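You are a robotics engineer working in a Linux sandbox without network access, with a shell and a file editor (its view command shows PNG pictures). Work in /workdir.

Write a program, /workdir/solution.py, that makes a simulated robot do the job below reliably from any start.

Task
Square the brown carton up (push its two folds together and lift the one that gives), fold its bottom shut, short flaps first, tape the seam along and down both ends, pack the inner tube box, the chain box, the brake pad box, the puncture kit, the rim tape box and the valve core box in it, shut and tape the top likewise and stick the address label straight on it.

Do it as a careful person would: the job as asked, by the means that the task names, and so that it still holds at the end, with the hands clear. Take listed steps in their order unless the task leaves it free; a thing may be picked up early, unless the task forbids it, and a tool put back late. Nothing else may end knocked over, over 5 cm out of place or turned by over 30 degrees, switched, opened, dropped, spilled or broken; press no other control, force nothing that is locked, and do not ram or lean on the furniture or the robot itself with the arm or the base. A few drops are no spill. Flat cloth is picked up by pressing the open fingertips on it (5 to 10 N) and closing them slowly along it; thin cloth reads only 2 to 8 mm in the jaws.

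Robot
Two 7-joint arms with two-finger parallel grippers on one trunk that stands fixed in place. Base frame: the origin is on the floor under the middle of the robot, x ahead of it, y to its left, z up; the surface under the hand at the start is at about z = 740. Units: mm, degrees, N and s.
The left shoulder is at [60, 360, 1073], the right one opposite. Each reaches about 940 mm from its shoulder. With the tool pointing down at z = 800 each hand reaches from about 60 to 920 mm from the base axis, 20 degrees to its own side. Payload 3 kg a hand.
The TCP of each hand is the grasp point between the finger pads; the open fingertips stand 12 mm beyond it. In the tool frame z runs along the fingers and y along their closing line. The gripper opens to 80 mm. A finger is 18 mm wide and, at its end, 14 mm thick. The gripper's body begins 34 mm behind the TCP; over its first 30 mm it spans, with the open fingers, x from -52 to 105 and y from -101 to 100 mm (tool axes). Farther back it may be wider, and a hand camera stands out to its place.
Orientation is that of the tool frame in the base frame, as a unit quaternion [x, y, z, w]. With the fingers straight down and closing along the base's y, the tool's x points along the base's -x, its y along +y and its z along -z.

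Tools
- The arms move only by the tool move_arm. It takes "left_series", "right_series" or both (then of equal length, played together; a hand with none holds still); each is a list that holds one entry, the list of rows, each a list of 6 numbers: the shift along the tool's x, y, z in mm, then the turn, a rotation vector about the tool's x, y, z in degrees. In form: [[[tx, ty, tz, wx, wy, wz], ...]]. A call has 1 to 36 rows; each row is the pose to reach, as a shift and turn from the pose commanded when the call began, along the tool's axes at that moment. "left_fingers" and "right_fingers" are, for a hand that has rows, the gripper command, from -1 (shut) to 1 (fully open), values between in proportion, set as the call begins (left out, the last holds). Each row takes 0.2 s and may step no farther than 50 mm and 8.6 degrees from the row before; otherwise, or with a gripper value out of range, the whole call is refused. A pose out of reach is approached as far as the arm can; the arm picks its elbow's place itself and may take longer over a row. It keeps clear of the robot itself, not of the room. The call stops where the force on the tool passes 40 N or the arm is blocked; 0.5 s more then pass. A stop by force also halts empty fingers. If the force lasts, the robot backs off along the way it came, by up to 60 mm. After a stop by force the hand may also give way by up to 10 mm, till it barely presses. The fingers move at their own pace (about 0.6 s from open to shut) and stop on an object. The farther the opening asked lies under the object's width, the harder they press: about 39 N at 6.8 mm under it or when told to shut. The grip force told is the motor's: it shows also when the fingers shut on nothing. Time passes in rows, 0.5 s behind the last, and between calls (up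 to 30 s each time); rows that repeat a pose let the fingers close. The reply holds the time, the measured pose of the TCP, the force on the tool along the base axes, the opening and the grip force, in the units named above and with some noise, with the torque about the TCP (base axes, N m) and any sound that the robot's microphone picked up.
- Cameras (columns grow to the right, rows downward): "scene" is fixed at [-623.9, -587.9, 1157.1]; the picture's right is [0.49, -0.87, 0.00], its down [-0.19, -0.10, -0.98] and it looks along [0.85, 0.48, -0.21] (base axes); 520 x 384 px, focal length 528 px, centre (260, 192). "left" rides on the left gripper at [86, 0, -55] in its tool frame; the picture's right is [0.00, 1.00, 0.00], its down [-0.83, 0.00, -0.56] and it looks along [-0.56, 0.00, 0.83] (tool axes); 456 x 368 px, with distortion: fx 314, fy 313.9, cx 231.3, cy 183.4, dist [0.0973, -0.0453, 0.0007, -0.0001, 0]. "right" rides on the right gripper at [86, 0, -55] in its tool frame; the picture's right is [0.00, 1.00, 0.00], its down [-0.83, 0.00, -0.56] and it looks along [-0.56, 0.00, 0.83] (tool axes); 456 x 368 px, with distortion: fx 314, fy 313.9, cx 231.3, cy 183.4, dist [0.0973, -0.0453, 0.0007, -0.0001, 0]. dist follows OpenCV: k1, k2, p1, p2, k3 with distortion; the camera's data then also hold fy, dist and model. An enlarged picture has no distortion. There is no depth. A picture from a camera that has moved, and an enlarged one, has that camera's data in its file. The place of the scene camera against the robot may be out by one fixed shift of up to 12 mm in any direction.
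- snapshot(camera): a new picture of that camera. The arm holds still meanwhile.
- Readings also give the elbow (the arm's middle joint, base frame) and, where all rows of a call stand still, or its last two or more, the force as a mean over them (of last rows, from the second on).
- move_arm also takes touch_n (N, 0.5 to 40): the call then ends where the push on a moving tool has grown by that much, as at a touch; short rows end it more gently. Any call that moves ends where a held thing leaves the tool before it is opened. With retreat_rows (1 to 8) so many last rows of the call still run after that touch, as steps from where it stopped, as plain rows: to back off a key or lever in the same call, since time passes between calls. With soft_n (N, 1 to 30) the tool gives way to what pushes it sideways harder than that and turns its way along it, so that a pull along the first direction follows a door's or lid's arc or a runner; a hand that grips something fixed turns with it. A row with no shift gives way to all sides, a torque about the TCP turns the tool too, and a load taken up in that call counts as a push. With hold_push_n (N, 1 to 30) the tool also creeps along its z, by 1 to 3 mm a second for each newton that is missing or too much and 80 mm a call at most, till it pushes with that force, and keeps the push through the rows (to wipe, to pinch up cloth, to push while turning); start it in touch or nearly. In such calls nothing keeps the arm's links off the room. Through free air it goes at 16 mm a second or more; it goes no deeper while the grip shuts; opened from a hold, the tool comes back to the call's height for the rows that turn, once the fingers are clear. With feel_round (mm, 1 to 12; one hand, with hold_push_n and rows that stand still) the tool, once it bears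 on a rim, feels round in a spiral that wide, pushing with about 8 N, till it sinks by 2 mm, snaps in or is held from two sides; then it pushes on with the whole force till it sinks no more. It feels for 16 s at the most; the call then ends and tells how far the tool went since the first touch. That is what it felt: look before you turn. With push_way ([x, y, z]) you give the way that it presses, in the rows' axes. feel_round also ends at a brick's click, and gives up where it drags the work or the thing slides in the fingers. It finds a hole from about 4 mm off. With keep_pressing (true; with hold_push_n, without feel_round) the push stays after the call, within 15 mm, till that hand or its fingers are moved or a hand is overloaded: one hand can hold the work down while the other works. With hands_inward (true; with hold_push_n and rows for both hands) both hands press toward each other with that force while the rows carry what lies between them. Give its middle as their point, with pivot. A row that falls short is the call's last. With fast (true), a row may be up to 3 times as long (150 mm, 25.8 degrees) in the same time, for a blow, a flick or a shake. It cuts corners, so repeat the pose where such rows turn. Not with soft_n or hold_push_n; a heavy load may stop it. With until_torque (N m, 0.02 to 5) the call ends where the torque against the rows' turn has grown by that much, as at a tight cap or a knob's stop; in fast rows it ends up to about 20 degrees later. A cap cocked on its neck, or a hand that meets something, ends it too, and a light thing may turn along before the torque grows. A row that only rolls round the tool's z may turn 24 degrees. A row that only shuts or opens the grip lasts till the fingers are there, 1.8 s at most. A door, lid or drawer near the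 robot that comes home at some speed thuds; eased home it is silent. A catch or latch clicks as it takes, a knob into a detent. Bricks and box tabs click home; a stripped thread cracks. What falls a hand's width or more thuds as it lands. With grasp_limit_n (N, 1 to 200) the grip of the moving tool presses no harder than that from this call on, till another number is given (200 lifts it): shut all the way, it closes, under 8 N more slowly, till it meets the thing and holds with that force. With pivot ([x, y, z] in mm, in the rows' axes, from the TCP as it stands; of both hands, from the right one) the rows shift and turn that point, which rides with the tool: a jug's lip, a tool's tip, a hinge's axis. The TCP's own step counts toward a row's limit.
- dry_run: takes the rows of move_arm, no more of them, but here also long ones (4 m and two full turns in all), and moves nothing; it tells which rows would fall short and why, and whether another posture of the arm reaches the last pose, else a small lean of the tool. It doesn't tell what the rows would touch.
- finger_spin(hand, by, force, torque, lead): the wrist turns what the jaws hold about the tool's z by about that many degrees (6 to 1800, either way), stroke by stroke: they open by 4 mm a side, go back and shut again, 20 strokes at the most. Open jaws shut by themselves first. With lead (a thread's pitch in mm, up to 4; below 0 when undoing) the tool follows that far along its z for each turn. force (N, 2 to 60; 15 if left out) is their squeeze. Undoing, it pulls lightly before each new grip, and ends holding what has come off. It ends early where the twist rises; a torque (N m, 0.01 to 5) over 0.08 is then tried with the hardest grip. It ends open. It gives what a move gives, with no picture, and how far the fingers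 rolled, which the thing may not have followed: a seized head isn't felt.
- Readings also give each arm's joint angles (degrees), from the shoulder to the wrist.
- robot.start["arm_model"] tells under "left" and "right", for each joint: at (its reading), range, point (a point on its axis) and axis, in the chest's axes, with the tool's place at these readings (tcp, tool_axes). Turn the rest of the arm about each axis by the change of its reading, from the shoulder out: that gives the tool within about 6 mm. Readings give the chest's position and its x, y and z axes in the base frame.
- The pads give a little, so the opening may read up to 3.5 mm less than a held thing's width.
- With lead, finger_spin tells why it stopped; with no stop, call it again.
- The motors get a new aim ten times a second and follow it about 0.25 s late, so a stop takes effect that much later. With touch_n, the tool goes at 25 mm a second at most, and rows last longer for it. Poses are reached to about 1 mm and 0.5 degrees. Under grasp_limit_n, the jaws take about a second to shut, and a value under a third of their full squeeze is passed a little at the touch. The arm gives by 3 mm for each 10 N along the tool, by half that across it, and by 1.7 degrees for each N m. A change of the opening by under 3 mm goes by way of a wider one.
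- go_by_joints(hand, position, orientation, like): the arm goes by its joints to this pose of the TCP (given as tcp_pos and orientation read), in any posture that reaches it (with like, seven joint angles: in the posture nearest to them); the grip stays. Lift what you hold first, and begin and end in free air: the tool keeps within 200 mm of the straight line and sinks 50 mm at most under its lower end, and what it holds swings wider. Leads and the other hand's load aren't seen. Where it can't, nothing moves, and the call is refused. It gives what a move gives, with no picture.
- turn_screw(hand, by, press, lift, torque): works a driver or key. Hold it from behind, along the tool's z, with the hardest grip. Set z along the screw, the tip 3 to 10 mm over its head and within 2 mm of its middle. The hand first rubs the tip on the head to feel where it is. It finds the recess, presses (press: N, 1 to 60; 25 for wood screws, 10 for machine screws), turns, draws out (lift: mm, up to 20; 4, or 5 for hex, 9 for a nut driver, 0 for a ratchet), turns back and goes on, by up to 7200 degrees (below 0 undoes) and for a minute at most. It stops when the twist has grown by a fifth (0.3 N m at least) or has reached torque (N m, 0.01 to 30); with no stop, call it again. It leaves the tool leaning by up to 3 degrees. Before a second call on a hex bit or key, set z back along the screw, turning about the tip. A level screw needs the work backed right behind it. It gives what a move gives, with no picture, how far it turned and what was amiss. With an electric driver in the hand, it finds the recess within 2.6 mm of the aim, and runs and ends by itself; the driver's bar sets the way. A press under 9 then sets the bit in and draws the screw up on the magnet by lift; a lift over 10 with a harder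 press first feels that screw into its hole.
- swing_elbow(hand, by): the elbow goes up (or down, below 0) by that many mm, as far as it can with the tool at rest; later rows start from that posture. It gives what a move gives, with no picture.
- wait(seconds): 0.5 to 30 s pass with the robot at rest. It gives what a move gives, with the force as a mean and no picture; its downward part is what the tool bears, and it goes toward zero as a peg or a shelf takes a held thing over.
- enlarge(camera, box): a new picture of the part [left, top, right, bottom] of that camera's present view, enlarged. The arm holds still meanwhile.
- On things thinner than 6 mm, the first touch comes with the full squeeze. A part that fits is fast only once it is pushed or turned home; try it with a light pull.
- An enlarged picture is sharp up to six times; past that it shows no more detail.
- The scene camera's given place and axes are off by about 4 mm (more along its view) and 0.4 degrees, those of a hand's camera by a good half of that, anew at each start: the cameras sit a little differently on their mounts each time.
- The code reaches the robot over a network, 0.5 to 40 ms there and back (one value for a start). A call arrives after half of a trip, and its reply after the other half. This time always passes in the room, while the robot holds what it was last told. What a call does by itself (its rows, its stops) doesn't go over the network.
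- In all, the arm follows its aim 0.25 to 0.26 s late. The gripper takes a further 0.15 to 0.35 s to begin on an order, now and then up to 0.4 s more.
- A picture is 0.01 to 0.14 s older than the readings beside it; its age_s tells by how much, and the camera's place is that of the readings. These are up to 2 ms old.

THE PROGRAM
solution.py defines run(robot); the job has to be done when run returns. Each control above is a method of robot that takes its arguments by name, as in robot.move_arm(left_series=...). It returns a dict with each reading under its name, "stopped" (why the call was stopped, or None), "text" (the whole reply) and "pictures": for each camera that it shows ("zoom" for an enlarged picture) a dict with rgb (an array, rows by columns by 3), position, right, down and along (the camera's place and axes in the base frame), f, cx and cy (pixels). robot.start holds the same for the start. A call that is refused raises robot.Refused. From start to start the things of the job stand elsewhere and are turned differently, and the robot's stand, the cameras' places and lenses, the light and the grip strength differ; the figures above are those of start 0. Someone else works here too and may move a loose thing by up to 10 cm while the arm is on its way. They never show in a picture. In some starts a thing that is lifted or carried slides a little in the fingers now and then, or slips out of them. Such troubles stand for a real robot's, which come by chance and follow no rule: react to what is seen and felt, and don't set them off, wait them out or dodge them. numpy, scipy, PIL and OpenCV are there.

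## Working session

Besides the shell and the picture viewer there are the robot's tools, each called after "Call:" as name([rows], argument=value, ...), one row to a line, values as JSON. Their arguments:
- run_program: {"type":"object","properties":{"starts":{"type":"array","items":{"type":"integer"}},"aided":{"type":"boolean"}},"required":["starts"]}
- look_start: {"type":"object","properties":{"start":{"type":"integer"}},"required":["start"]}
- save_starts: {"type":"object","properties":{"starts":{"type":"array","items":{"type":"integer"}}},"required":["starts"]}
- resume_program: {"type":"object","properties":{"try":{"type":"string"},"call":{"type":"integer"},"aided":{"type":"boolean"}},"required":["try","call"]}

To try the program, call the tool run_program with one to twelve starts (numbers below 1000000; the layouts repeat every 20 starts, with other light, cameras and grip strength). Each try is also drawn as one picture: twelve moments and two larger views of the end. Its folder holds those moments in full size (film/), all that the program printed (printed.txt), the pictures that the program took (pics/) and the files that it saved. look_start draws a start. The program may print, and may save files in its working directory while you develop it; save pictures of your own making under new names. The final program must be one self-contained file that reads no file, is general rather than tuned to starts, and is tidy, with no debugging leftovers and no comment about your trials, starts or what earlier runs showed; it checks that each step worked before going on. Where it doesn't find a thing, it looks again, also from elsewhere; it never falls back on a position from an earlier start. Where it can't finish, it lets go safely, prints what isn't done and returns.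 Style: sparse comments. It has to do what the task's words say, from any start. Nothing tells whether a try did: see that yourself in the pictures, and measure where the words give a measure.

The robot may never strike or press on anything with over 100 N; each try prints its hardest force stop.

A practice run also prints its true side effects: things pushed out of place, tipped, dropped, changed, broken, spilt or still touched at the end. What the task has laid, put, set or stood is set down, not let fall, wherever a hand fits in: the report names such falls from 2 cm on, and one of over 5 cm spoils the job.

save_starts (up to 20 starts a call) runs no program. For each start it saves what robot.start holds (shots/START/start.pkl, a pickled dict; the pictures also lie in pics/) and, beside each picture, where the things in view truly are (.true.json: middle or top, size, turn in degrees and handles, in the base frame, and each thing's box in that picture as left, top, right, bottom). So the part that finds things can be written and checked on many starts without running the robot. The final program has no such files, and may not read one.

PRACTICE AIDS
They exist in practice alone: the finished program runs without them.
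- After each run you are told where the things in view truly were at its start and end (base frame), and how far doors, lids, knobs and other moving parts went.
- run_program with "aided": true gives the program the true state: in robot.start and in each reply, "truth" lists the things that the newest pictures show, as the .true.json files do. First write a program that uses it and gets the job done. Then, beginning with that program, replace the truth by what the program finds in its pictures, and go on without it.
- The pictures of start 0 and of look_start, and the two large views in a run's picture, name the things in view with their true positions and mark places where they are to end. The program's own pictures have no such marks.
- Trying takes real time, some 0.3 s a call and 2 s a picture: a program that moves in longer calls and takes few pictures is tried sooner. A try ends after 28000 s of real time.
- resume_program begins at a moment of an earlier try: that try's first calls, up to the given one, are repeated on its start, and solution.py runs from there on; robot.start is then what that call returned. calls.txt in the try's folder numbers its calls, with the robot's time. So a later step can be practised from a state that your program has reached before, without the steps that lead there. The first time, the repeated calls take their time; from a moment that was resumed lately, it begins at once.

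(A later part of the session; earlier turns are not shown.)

```bash
cd /workdir; cat src/a_geom.py src/b_arm.py
```

```text
"""Squares, packs, tapes and labels a carton with two arms, guided by the hand cameras."""
import functools
import itertools

import cv2
import numpy as np
from scipy.spatial.transform import Rotation

TABLE = 740.0
HANDS = ('left', 'right')
X, Y, Z = np.eye(3)


class Failed(Exception):
    """A step did not work; the text says what went wrong."""


# ---------------------------------------------------------------- geometry
# A pose is a pair (position, rotation matrix); angles are in degrees.

def vec(*v):
    return np.array(v, float)


def unit(v):
    return v / np.linalg.norm(v)


def sin(a):
    return np.sin(np.radians(a))


def cos(a):
    return np.cos(np.radians(a))


def wrap(a, period=360):
    return (a + period / 2) % period - period / 2


def heading(a):
    return vec(cos(a), sin(a), 0)


def bearing(v):
    return np.degrees(np.arctan2(v[1], v[0]))


def skew(a):
    return np.array([[0, -a[2], a[1]], [a[2], 0, -a[0]], [-a[1], a[0], 0]])


def rot(axis, a):
    k = skew(axis)
    return np.eye(3) + sin(a) * k + (1 - cos(a)) * k @ k


def angle(R):
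    return np.degrees(np.arccos(np.clip((np.trace(R) - 1) / 2, -1, 1)))


def frame(z, x):
    z = unit(z)
    x = unit(x - z * (x @ z))
    return np.column_stack([x, skew(z) @ x, z])


def lean(out, a):
    """Tool pointing down with its camera toward `out` and its wrist leaning that way by `a`."""
    return frame(-Z * cos(a) - out * sin(a), out * cos(a) - Z * sin(a))


def spot(x, y, yaw, z=TABLE):
    return vec(x, y, z), rot(Z, yaw)


def mul(a, b):
    return a[0] + a[1] @ b[0], a[1] @ b[1]


def inv(a):
    return -a[1].T @ a[0], a[1].T


def apply(pose, points):
    return pose[0] + np.asarray(points, float) @ pose[1].T


def shift(pose, d):
    return pose[0] + d, pose[1]


def up(pose, d):
    return shift(pose, d * Z)


def at_height(pose, z):
    return up(pose, z - pose[0][2])


def between(a, b, k):
    turn = Rotation.from_matrix(a[1].T @ b[1]).as_rotvec()
    return a[0] + (b[0] - a[0]) * k, a[1] @ Rotation.from_rotvec(k * turn).as_matrix()


def touch(p, R, at=(0, 0, 12)):
    """The pose that puts the tool's point `at` on p."""
    return p - R @ vec(*at), R


def rest(R, y0, y1, p, n):
    """The pose in which the fingertips between tool y0 and y1 lie on the plane (p, n), over p."""
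    tips = np.array([(x, y, 12) for x in (-9, 9) for y in (y0, y1)]) @ R.T
    mid = tips.mean(0)
    return p - mid + n * (mid @ n - (tips @ n).min()), R


def block(xs, ys, zs):
    return np.array(list(itertools.product(xs, ys, zs)), float)


def disc(x, y, r, zs):
    return np.array([(x + r * cos(a), y + r * sin(a), z) for a in range(0, 360, 15) for z in zs])


DOWN = lean(-X, 0)


# ---------------------------------------------------------------- arms and room

def solid(pose, xs, ys, zs, radius=0):
    """A box in the frame `pose`, widened in x and y by `radius` with round corners."""
    low, high = np.array([xs, ys, zs], float).T
    return mul(pose, ((low + high) / 2, np.eye(3))), (high - low) / 2, radius


def clearance(points, solids):
    """The least distance from the points to the solids, negative inside, 60 at most."""
    least = 60.0
    for (centre, R), half, radius in solids:
        q = np.abs((points - centre) @ R) - half
        q = q[(q < least + radius).all(1)]
        if len(q):
            flat = np.hypot(*np.maximum(q[:, :2], 0).T) + np.minimum(q[:, :2].max(1), 0) - radius
            d = np.hypot(np.maximum(flat, 0), np.maximum(q[:, 2], 0)) + np.minimum(np.maximum(flat, q[:, 2]), 0)
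            least = min(least, d.min())
    return least


def crowding(points, solids, want=15):
    return max(0.0, want - clearance(points, solids)) ** 2 * 45 / want ** 2


def wire(corners, step=11):
    """Points along all lines between the corners."""
    lines = [np.linspace(a, b, int(np.linalg.norm(a - b) / step) + 2) for a, b in itertools.combinations(corners, 2)]
    points = np.vstack(lines)
    return points[np.unique(np.round(points / step), axis=0, return_index=True)[1]]


HAND_PARTS = (np.vstack([block((-22, 22), (-101, 101), (-34,)), block((-30, 30), (-101, 101), (-64, -98))]),
              block((-52, -30), (-22, 22), (-38, -78)),
              np.vstack([block((x,), (-15, 15), (z,)) for x, z in ((89, -51), (105, -64), (70, -58), (90, -85), (30, -73))]),
              disc(0, 0, 50, (-105, -150, -200))[::2])
HAND_POINTS = np.vstack([*HAND_PARTS, *(wire(part, 14) for part in HAND_PARTS[:3])])


def hand_points(pose, gap):
    fingers = [(x, s * (gap / 2 + y), z) for s in (1, -1) for x in (-9, 0, 9)
               for y, z in ((0, 12), (14, 12), (15, 0), (19, -11), (24, -22))]
    return apply(pose, np.vstack([HAND_POINTS, fingers]))


def choose(options, troubles):
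    """Of (cost, option) pairs, the total and option with the least cost plus the sum of troubles(option)."""
    best = np.inf, None
    for cost, option in sorted(options, key=lambda pair: pair[0]):
        if cost >= best[0]:
            break
        for more in troubles(option):
            cost += more
            if cost >= best[0]:
                break
        else:
            best = cost, option
    return best


class Arm:
    """The kinematics of one arm, for many poses at once."""

    def __init__(self, start, hand):
        model, chest = start['arm_model'][hand], vec(*start['chest position'])
        self.at = vec(*model['at'])
        self.low, self.high = np.array(model['range'], float).T
        self.points = np.array(model['point']) + chest
        self.axes = np.array([unit(vec(*a)) for a in model['axis']])
        tool = np.array(model['tool_axes'], float)
        self.tool = vec(*model['tcp']) + chest, frame(tool[2], tool[0])
        self.shoulder, self.sense = self.points[0], np.sign(self.axes[0][2])

    def forward(self, q):
        R, t, points, axes = np.tile(np.eye(3), (len(q), 1, 1)), np.zeros((len(q), 3)), [], []
        for point, axis, a in zip(self.points, self.axes, (q - self.at).T):
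            points.append(R @ point + t)
            axes.append(R @ axis)
            R = R @ rot(axis, a[:, None, None])
            t = points[-1] - R @ point
        return R @ self.tool[0] + t, R @ self.tool[1], np.stack(points, 1), np.stack(axes, 1)

    def split(self, pose):
        """The pose as the arm's bearing, a tilt from the vertical and a twist within the last joint's range."""
        z = pose[1][:, 2]
        towards = bearing(pose[0] - 207 * z - self.shoulder)
        tilt = vec(z[1], -z[0], 0) / np.sinc(np.arccos(np.clip(-z[2], -1, 1)) / np.pi)
        twist = bearing(Rotation.from_rotvec(-tilt).apply(-pose[1][:, 0]))
        middle = towards + 45 * self.sense
        return towards, tilt, middle + wrap(twist - middle)

    def solve(self, poses, seed=None):
        """Joint angles for the poses, and how far each falls short."""
        if seed is None:
            seed = [(self.sense * b, 0, 0, 120, 0, 60, self.sense * (b - t)) for b, _, t in map(self.split, poses)]
        q = np.clip(np.array(seed, float), self.low + 1, self.high - 1)
        goal, turn = np.array([p for p, _ in poses]), np.array([R for _, R in poses])
        for k in range(26):
            p, R, points, axes = self.forward(q)
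            error = np.hstack([(goal - p) / 300, Rotation.from_matrix(turn @ R.transpose(0, 2, 1)).as_rotvec()])
            J = np.concatenate([np.cross(axes, p[:, None] - points) / 300, axes], 2).transpose(0, 2, 1)
            back = J.transpose(0, 2, 1) @ np.linalg.inv(J @ J.transpose(0, 2, 1) + 1e-3 * np.eye(6))
            u = (2 * q - self.low - self.high) / (self.high - self.low)
            ease = (-0.2 * (u ** 5 + vec(0, 0, 0.5, 0, 0, 0, 0) * u) * (k < 20))[..., None]
            step = (back @ (error[..., None] - J @ ease) + ease)[..., 0]
            step *= 0.35 / np.maximum(np.abs(step).max(1, keepdims=True), 0.35)
            q = np.clip(q + np.degrees(step), self.low + 1, self.high - 1)
        return q, 300 * np.linalg.norm(error, axis=1)

    def strain(self, poses, seed=None):
        """Zero if the poses are reached with room to spare, and more the closer they are to the arm's limits."""
        q, short = self.solve(poses, seed)
        spare = np.column_stack([q - self.low, self.high - q, (q[:, 3] - 35) / 2, (q[:, 5] - 5) / 2]).min(1)
        return (np.maximum(10 - spare, 0) ** 2 / 3 + 8 * np.maximum(short - 1, 0)).max()


class Robot:
    """Moves the hands along poses in the base frame and takes pictures."""

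    def __init__(self, robot):
        self.robot, self.reply = robot, robot.start
        self.arm = {h: Arm(robot.start, h) for h in HANDS}
        self.aim = {h: self.pose(h) for h in HANDS}
        self.mount = {h: np.zeros(6) for h in HANDS}

    def pose(self, hand):
        return vec(*self.reply[hand + '_tcp_pos']), Rotation.from_quat(self.reply[hand + '_orientation']).as_matrix()

    def force(self, hand):
        return vec(*self.reply[hand + '_ft_force'])

    def gap(self, hand):
        return self.reply[hand + '_finger_gap']

    def settle(self, hand):
        """Takes the hand's aim from where it stands, allowing for how the arm gives under load."""
        (p, R), force = self.pose(hand), self.force(hand)
        self.aim[hand] = p - R @ (R.T @ force * (0.15, 0.15, 0.3)) * (np.linalg.norm(force) > 2), R

    def move(self, left=None, right=None, gaps=None, step=40, turn=7.5, hold=0, **options):
        """Moves the hands together through a pose or a list of poses; False if a touch ended the move.

        gaps: the opening of both moving hands, or a dict by hand."""
        ways = {h: w if isinstance(w, list) else [w] for h, w in zip(HANDS, (left, right)) if w is not None}
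        if not isinstance(gaps, dict):
            gaps = {} if gaps is None else dict.fromkeys(ways, gaps)
        ways = {h: [self.aim[h]] + ways.get(h, [self.aim[h]]) for h in {**ways, **gaps}}
        rows = {h: [] for h in ways}
        for i in range(max(map(len, ways.values())) - 1):
            legs = {h: (w[min(i, len(w) - 1)], w[min(i + 1, len(w) - 1)]) for h, w in ways.items()}
            n = int(max(max(np.linalg.norm(b[0] - a[0]) / step, angle(a[1].T @ b[1]) / turn)
                        for a, b in legs.values()) - 1e-3) + 1
            for h, (a, b) in legs.items():
                rows[h] += [between(a, b, (k + 1) / n) for k in range(n)]
        rows = {h: r + r[-1:] * hold for h, r in rows.items()}
        while any(rows.values()):
            n = min([k for h, r in rows.items() for k, (_, R) in enumerate(r) if angle(self.aim[h][1].T @ R) > 170] + [36])
            call = {h + '_fingers': float(np.clip(gap / 40 - 1, -1, 1)) for h, gap in gaps.items()}
            for h, r in rows.items():
                local = [mul(inv(self.aim[h]), pose) for pose in r[:n]]
                call[h + '_series'] = [[np.r_[p, Rotation.from_matrix(R).as_rotvec(degrees=True)].tolist() for p, R in local]]
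                self.aim[h], rows[h] = r[:n][-1], r[n:]
            self.reply = self.robot.move_arm(**call, **options)
            short = [h for h in rows if np.linalg.norm(self.pose(h)[0] - self.aim[h][0]) > 14
                     or angle(self.pose(h)[1].T @ self.aim[h][1]) > 6]
            if self.reply['stopped'] or short:
                for h in HANDS if self.reply['stopped'] else short:
                    self.settle(h)
                if self.reply['stopped'] and 'touch_n' in options:
                    return False
                raise Failed(self.reply['stopped'] or f'the {short[0]} hand fell short of a pose')
        return True

    def go(self, hand, pose, seed=None):
        """Goes to a pose by the joints, into the posture that the arm's model picks."""
        q = self.arm[hand].solve([pose], seed and [seed])[0][0]
        try:
            self.reply = self.robot.go_by_joints(hand=hand, position=pose[0].tolist(), like=q.tolist(),
                                                 orientation=Rotation.from_matrix(pose[1]).as_quat().tolist())
        except self.robot.Refused as refusal:
            raise Failed(str(refusal))
        self.settle(hand)
        if self.reply['stopped']:
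            raise Failed(self.reply['stopped'])

    def travel(self, left=None, right=None, gaps=None, above=TABLE + 130):
        """Moves empty hands through free air: up, across with every part over the level `above`, and down."""
        ways = {}
        for hand, goal in zip(HANDS, (left, right)):
            if goal is not None:
                self.settle(hand)
                ends = [np.r_[pose[0], tilt, twist] for pose in (self.aim[hand], goal)
                        for _, tilt, twist in [self.arm[hand].split(pose)]]
                poses = [(v[:3], Rotation.from_rotvec(v[3:6]).as_matrix() @ rot(Z, v[6]) @ DOWN)
                         for v in np.linspace(*ends, 4)]
                ways[hand] = [up(pose, max(0, above - hand_points(pose, 80)[:, 2].min())) for pose in poses]
        try:
            self.move(**ways, gaps=gaps, step=48, turn=8.4)
        except Failed:
            if self.reply['stopped']:
                raise
            for hand, way in ways.items():
                self.go(hand, up(way[-1], 50))
        goals = {hand: goal for hand, goal in zip(HANDS, (left, right)) if goal is not None}
        if any(np.linalg.norm(goal[0] - self.aim[hand][0]) > 0.5 for hand, goal in goals.items()):
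            self.move(**goals)

    def look(self, hand):
        self.reply = self.robot.snapshot(camera=hand)
        other = HANDS[hand == 'left']
        tool, gap = self.pose(other), self.gap(other)
        hidden = [apply(tool, part * 1.1) for part in (*HAND_PARTS, block((-12, 12), (-gap / 2 - 20, gap / 2 + 20), (-34, 14)))]
        return View(self.reply['pictures'][hand], self.pose(hand), self.gap(hand), self.mount[hand], hidden)
```

```bash
cd /workdir; cat src/c_vision.py src/d_things.py
```

```text
# ---------------------------------------------------------------- vision

CAMERA_AT = vec(86, 0, -55)
CAMERA_ALONG = unit(vec(-0.5614, 0, 0.8275))
MAT_TINT = vec(-0.12, -0.11)
CARD_TINT = vec(0.31, -0.18)


def camera_pose(target, side, tilt, distance):
    """The hand pose that looks at `target` from the direction `side`, `tilt` off the vertical."""
    along = -Z * cos(tilt) - side * sin(tilt)
    down = Z * -sin(tilt) + side * cos(tilt)
    world = np.column_stack([np.cross(-down, along), -down, along])
    R = world @ np.column_stack([Y, np.cross(CAMERA_ALONG, Y), CAMERA_ALONG]).T
    return target - along * distance - R @ CAMERA_AT, R


def ramp(v, low, high):
    return np.clip((v - low) / (high - low), 0, 1).astype(np.float32)


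def fill(shape, outlines):
    mask = np.zeros(shape, np.uint8)
    for points in outlines:
        points = np.round(np.clip(points, -2e4, 2e4) * 16).astype(np.int32)
        cv2.fillConvexPoly(mask, cv2.convexHull(points), 1, shift=4)
    return mask


def sample(image, uv, border=0.0):
    uv = np.clip(uv, -9999, 9999).astype(np.float32)
    return cv2.remap(image, uv[..., 0], uv[..., 1], cv2.INTER_LINEAR,
                     borderMode=cv2.BORDER_CONSTANT, borderValue=border)


class View:
    """A picture without distortion, with its colours taken relative to the bench mat."""

    def __init__(self, picture, tool, gap, mount=np.zeros(6), hidden=()):
        self.K = np.array([[picture['f'], 0, picture['cx']],
                           [0, picture.get('fy', picture['f']), picture['cy']], [0, 0, 1]])
        self.tool = tool
        self.told = vec(*picture['position']), np.column_stack([picture['right'], picture['down'], picture['along']])
        self.eye, self.axes = self.mounted(mount)
        dist = vec(*picture.get('dist', [0] * 5))
        self.rgb = cv2.undistort(np.ascontiguousarray(picture['rgb']), self.K, dist)
        self.shape = self.rgb.shape[:2]
        fingers = [apply(tool, block((-14, 13), (s * (gap / 2 - 2), s * (gap / 2 + 24)), (-34, 14)))
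                   for s in (1, -1)]
        inside = cv2.undistort(np.full(self.shape, 255, np.uint8), self.K, dist) > 250
        self.valid = (inside & (self.mask(fingers + list(hidden)) == 0)).astype(np.float32)

        log = np.log(cv2.GaussianBlur(self.rgb.astype(np.float32), (0, 0), 0.7) + 6)
        tint = log[..., [0, 2]] - log[..., 1:2]
        light = log.mean(2)
        grey = self.mask([apply(tool, block((-4, 8), (s * (gap / 2 + 4), s * (gap / 2 + 12)), (-25, 6)))
                          for s in (1, -1)])
        mat = np.median(tint[grey > 0], 0) + MAT_TINT
        for radius in (0.09, 0.07, 0.05, 0.05):
            is_mat = (np.linalg.norm(tint - mat, axis=2) < radius) & (self.valid > 0)
            if is_mat.sum() > 2000:
                mat = np.median(tint[is_mat], 0)
        tint[np.median(self.rgb, 2) > 247] = mat - MAT_TINT
        self.red, self.blue = np.moveaxis((tint - mat).astype(np.float32), 2, 0)
        light -= np.median(light[is_mat] if is_mat.any() else light)
        weight = is_mat.astype(np.float32)
        self.light = light - cv2.blur(light * weight, (91, 91)) / (cv2.blur(weight, (91, 91)) + 0.02)

    def mounted(self, mount):
        """The camera's pose, given how it is shifted and turned on its mount."""
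        return mul(self.told, (mount[:3], Rotation.from_rotvec(mount[3:], degrees=True).as_matrix()))

    def project(self, points):
        q = (points - self.eye) @ self.axes
        return q[..., :2] / np.maximum(q[..., 2:], 5) * self.K.diagonal()[:2] + self.K[:2, 2]

    def mask(self, parts):
        return fill(self.shape, [self.project(p) for p in parts
                                 if ((p - self.eye) @ self.axes[:, 2]).min() > 5])

    def onto(self, points, z):
        """Where the rays through these points meet the level z."""
        d = points - self.eye
        return self.eye + d * (z - self.eye[2]) / np.minimum(d[..., 2:], -1)

    def values(self, image, points):
        """The image's values at those of the points that are in sight."""
        uv = self.project(np.asarray(points, float))[None]
        return sample(image, uv)[sample(self.valid, uv) > 0.99]

    def hues(self):
        r, b = self.red, self.blue
        return {'blue': ramp(b - r, 0.1, 0.25) * ramp(b, 0.1, 0.2),
                'red': ramp(r + b, 0.3, 0.45) * ramp(r - b, 0.15, 0.3),
                'green': ramp(-r, 0.05, 0.12) * ramp(-b, 0.03, 0.08),
                'yellow': ramp(-b - r, 0.1, 0.25) * ramp(r, 0.05, 0.12)}

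    def card(self):
        along = (self.red * CARD_TINT[0] + self.blue * CARD_TINT[1]) / (CARD_TINT @ CARD_TINT)
        across = np.abs(self.red * CARD_TINT[1] - self.blue * CARD_TINT[0]) / np.linalg.norm(CARD_TINT)
        return ramp(along, 0.25, 0.8) * ramp(across / np.maximum(along, 1), 0.22, 0.14)

    def thing(self):
        return np.maximum(ramp(np.hypot(self.red, self.blue), 0.05, 0.13), ramp(self.light, 0.25, 0.4))

    def grey(self):
        return ramp(np.hypot(self.red + MAT_TINT[0], self.blue + MAT_TINT[1]), 0.13, 0.07)

    def white(self):
        return self.grey * ramp(self.light, 0.15, 0.4)


def search(view, score, model, guess, yaws, radius, ring=14, count=1):
    """The best places (contrast, x, y, yaw) for the outline of model((x, y, yaw)) near a guess."""
    parts = model((*guess, yaws[0]))
    z = np.mean([p[:, 2].mean() for p in parts])
    extent = min(np.linalg.norm(view.onto(np.vstack(parts), z)[:, :2] - guess, axis=1).max(), 500)
    step = np.clip(extent / 25, 3.5, 8)
    half = int((extent + 2 * ring) / step)
    n = half + int(radius / step)
    a, b = np.meshgrid(*[np.arange(-n, n + 1) * step] * 2)
    uv = view.project(np.dstack([a + guess[0], b + guess[1], np.full_like(a, z)]))
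    plan = sample((score - 0.5) * view.valid, uv)
    kernel = cv2.getStructuringElement(cv2.MORPH_ELLIPSE, (2 * round(ring / step) + 1,) * 2)
    maps = []
    for yaw in yaws:
        outlines = [(view.onto(p, z)[:, :2] - guess) / step + half for p in model((*guess, yaw))]
        inner = fill((2 * half + 1,) * 2, outlines).astype(np.float32)
        outer = cv2.dilate(inner, kernel) - inner
        maps.append(cv2.matchTemplate(plan, inner / inner.sum() - outer / outer.sum(), cv2.TM_CCORR))
    best, which = np.max(maps, 0), np.argmax(maps, 0)
    found = []
    for _ in range(count):
        i, j = np.unravel_index(best.argmax(), best.shape)
        found.append((best[i, j], guess[0] + (j - n + half) * step, guess[1] + (i - n + half) * step,
                      yaws[which[i, j]]))
        best[max(i - 11, 0):i + 12, max(j - 11, 0):j + 12] = -1
    return found


def outline_points(view, parts):
    """Points on the outline of convex parts, as (corner, next corner, share, pixel, outward normal)."""
    uv = view.project(np.vstack(parts))
    first, second, share, start = [], [], [], 0
    for part in parts:
        hull = start + cv2.convexHull(uv[start:start + len(part)].astype(np.float32), returnPoints=False).ravel()
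        for a, b in zip(hull, np.roll(hull, -1)):
            n = int(min(np.linalg.norm(uv[b] - uv[a]) / 4 + 0.3, 150))
            first += [a] * n
            second += [b] * n
            share += [(k + 0.5) / n for k in range(n)]
        start += len(part)
    first, second, share = np.array(first, int), np.array(second, int), np.array(share)[:, None]
    edge = uv[second] - uv[first]
    normal = edge[:, ::-1] * (1, -1) / np.linalg.norm(edge, axis=1, keepdims=True)
    pixel = uv[first] + share * edge
    covered = view.mask(parts).astype(np.float32)
    keep = np.ones(len(pixel), bool)
    for d in (-3, 2, 5) if len(pixel) else ():
        probe = (pixel + d * normal)[None]
        keep &= (sample(view.valid, probe)[0] > 0.99) & ((d < 0) | (sample(covered, probe)[0] < 0.5))
    return first[keep], second[keep], share[keep], pixel[keep], normal[keep]


def fit(sights, guess, spread, reaches=(14, 10, 7, 5, 4, 3, 3)):
    """Moves the outline of model(p) onto the score's edges, for each (view, score, model) in sights.

    Returns p and the share of the visible outline that lies on an edge. Blur may swell the outline evenly."""
    p = np.array(guess, float)
    prior = 1 / np.square([*spread, 0.7])
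    nudges = np.diag(np.minimum(spread, 5) / 5)
    for reach in reaches:
        offsets = np.arange(-reach - 2.75, reach + 3, 0.5)
        where = offsets[6:-5] - 0.25
        shapes, J, gaps, strength = {}, [], [], []
        for view, score, model in sights:
            if model not in shapes:
                shapes[model] = model(p), np.array([np.vstack(model(p + e)) for e in nudges])
            parts, nudged = shapes[model]
            first, second, share, pixel, normal = outline_points(view, parts)
            if not len(pixel):
                continue
            line = pixel[:, None] + offsets[:, None] * normal[:, None]
            total = np.pad(np.cumsum(sample(score, line), 1), ((0, 0), (1, 0)))
            drop = (2 * total[:, 6:-6] - total[:, :-12] - total[:, 12:]) / 6
            drop *= sample(view.valid, line)[:, 11:] > 0.99
            k = np.argmax(drop * (1 - 0.35 * (where / reach) ** 2), 1)
            gaps.append(where[k])
            strength.append(drop[np.arange(len(k)), k])
            moved = (view.project(nudged) - view.project(np.vstack(parts))) / nudges.diagonal()[:, None, None]
            J.append(((moved[:, first] * (1 - share) + moved[:, second] * share) * normal).sum(2).T)
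        if not J:
            return p, 0.0
        gaps, strength = np.concatenate(gaps), np.concatenate(strength)
        J = np.column_stack([np.vstack(J), np.ones(len(gaps))])
        move, pull = np.zeros(len(prior)), prior * np.append(guess - p, 0.7)
        for scale in (reach, reach / 2, reach / 3):
            w = 0.2 * ramp(strength, 0.2, 0.5) / (1 + ((gaps - J @ move) / scale) ** 2) ** 2
            move = np.linalg.solve(J.T @ (J * w[:, None]) + np.diag(prior), J.T @ (w * gaps) + pull)
        p += move[:-1]
    return p, np.sum((np.abs(gaps - J @ move) < 2.5) & (strength > 0.3)) / max(len(gaps), 25)


def find(views, scorer, model, yaws, near=None, radius=330, ring=14, count=1):
    """Candidates (merit, (x, y, yaw)) for a rigid thing, near a place or anywhere in the views."""
    sights = [(view, scorer(view), model) for view in views]
    rough = []
    for view, score, _ in sights:
        guess = view.onto(view.eye + view.axes[:, 2], TABLE)[:2] if near is None else vec(*near[:2])
        rough += [(*hit, view, score) for hit in search(view, score, model, guess, yaws, radius, ring, count)]
    found = []
    for _, x, y, _, view, score in sorted(rough, key=lambda hit: -hit[0])[:2 * count + 1]:
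        contrast, *p = search(view, score, model, vec(x, y), yaws, 30, ring)[0]
        p, share = fit(sights, p, (15, 15, 10), (8, 6, 4, 3, 3))
        found.append((share * min(1, contrast / 0.55), p))
    return sorted(found, key=lambda hit: -hit[0])


# ---------------------------------------------------------------- the things of the job

GOODS = {  # size (long, wide, high) and hue, in the order of packing
    'puncture kit': ((75, 40, 22), 'green'),
    'rim tape box': ((50, 50, 24), 'yellow'),
    'valve core box': ((50, 34, 24), None),
    'brake pad box': ((78, 36, 30), 'red'),
    'inner tube box': ((115, 50, 42), 'blue'),
    'chain box': ((95, 55, 28), None),
}
LABEL_Z = TABLE + 75
GUN_Z = TABLE + 30
RIM_BOTTOM_UP, RIM_UPRIGHT = 177, 101
HINGE = {'long': (Y, 75, 0, 76, 3.5), 'short': (X, 110, -4, 72, 1)}  # outward, offset, drop, length, face


def rigid(*parts, z=TABLE):
    return lambda p: [apply(spot(*p[:3], z), part) for part in parts]


# The flat carton's origin is the middle of its lower long wall; x runs toward the top flaps.
flat_model = rigid(np.vstack([block((-127, 127), (-259,), (4, 12)), block((-127, 127), (-42,), (12,))]),
                   block((-127, 127), (-108, 108), (0, 3.5)),
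                   np.vstack([block((-122, 122), (108,), (3, 7)), block((-122, 122), (-40,), (12,))]))
# The gun's origin is its roller; only the red handle and hub are modelled.
GUN_RED = block((-294, -163), (19.5, 41), (-13, 13)), disc(-105, 57, 37, (24,))
gun_model = rigid(*GUN_RED, z=GUN_Z)
label_model = rigid(block((-57, 57), (-38, 38), (0,)), z=LABEL_Z)
leaflet_model = rigid(np.vstack([block((0,), (-210, 210), (0,)), block((80,), (-210, 210), (110,))]))


def box_model(size, z=TABLE):
    return rigid(block((-size[0] / 2, size[0] / 2), (-size[1] / 2, size[1] / 2), (0, size[2])), z=z)


def box_score(hue):
    def score(view):
        other = [v for name, v in view.hues.items() if name != hue] + [view.card * (hue not in ('yellow', 'red'))]
        return view.thing * (1 - cv2.medianBlur(np.max(other, 0), 5))
    return score


def red_score(view):
    return view.hues['red']


def flap_frame(kind, side, rim, a):
    """Hinge point, outward, along the flap and out of its outer face, for a flap folded inward by a."""
    axis, offset, drop = HINGE[kind][:3]
    out = side * axis
    return out * offset + (rim + drop) * Z, out, Z * cos(a) - out * sin(a), out * cos(a) + Z * sin(a)


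FLAPS = (('short', 1), ('short', -1), ('long', 1), ('long', -1))


def carton_model(rim):
    """The standing carton for p = (x, y, yaw, shear, the four angles of its upper FLAPS); x runs along the seam."""
    def model(p):
        parts = [block((-113.5, 113.5), (-78.5, 78.5), (1, rim - 1))]
        for (kind, side), a in zip(FLAPS, p[4:]):
            hinge, out, along, face = flap_frame(kind, side, rim, a)
            half = 108 if kind == 'long' else 73
            parts.append(hinge + block((-half, half), (0, HINGE[kind][3]), (0, 3.5)) @ [skew(Z) @ out, along, face])
        shear = np.array([[1, 0, 0], [sin(p[3]), 1, 0], [0, 0, 1]])
        return [apply(spot(*p[:3]), part @ shear) for part in parts]
    return model


def tube_model(p):
    """The squared carton lying on its long wall, for p = (x, y, yaw, shear)."""
    ends = [(s * 113.5 + z * sin(p[3]), z * cos(p[3])) for s in (1, -1) for z in (0, 157)]
    return [apply(spot(*p[:3]), [(x, y, z) for x in (-125, 125) for y, z in ends])]


def find_box(views, name, free, near=None, radius=330, size=None):
    """The place (x, y, yaw) of a box on the bench among those that `free` accepts, or None."""
    size, hue = size or GOODS[name][0], GOODS[name][1]
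    model = box_model(size)
    best = None
    for merit, p in find(views, box_score(hue), model, np.arange(0, 180, 12.), near, radius, 9, 3):
        if hue:
            inside = [(v.hues[hue], v.mask(model(p)) * v.valid > 0) for v in views]
            merit *= 0.72 + 0.28 * ramp(max(h[m].sum() / max(m.sum(), 300) for h, m in inside), 0, 0.3)
        if merit > (best[0] if best else 0.6) and free(p):
            best = merit, p


def find_flat(views, near=None):
    """The place of the flat carton; the slit between its upper flaps tells the two ends apart."""
    merit, p = find(views, lambda v: v.card, flat_model, np.arange(0, 180, 6.), near)[0]
    turned = vec(*apply(spot(*p), (0, -150, 0))[:2], p[2] - 180)

    def slit(q):
        lines = [[v.values(v.light, apply(spot(*q), block((-110, -90, -70, 70, 90, 110), (y,), (12,))))
                  for y in range(-47, -32)] for v in views]
        return min([np.ptp([np.mean(s) for s in line]) * -1 for line in lines if min(map(len, line)) > 2] + [0])
    p, share = fit([(v, v.card, flat_model) for v in views], min(p, turned, key=slit), (9, 9, 5), (6, 4, 3))
    return p if min(merit, share) > 0.45 else None


def find_gun(views, near=None):
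    merit, p = find(views, red_score, gun_model, np.arange(-180, 180, 6.), near, 400 if near is None else 150)[0]
    return p if merit > 0.5 else None


def find_label(views, near=None):
    merit, p = find(views, lambda v: v.white, label_model, np.arange(-90, 90, 8.), near, 330 if near is None else 150, count=2)[0]
    return vec(*p[:2], wrap(p[2], 180)) if merit > 0.6 else None


def find_leaflet(views, near):
    """The place of the foot of the slanting leaflet behind the work, or None."""
    yaws = np.arange(-25, 26, 5.)
    scores = [(v, (v.thing + v.grey) / 2) for v in views]
    hits = [(*search(v, s, leaflet_model, near, yaws, 200, 25)[0], v, s) for v, s in scores]
    _, x, y, _, view, score = max(hits, key=lambda hit: hit[0])
    contrast, *p = search(view, score, leaflet_model, vec(x, y), yaws, 60, 25)[0]
    p, _ = fit([(v, v.thing, leaflet_model) for v in views], p, (30, 30, 10), (20, 14, 8, 5))
    return p if contrast > 0.15 else None


def find_edge(views):
    """How far ahead the bench begins."""
    xs, begins = np.arange(100., 600, 2), []
    for view in views:
        mat = (1 - view.thing) * view.valid
        for y in view.eye[1] + np.arange(-150, 151, 30):
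            line = sample(mat, view.project(block(xs, (y,), (TABLE,)))[None])[0] > 0.7
            runs = np.flatnonzero(np.convolve(line, np.ones(8), 'valid') == 8)
            begins += list(xs[runs[:1]])
    return np.percentile(begins, 20)
```

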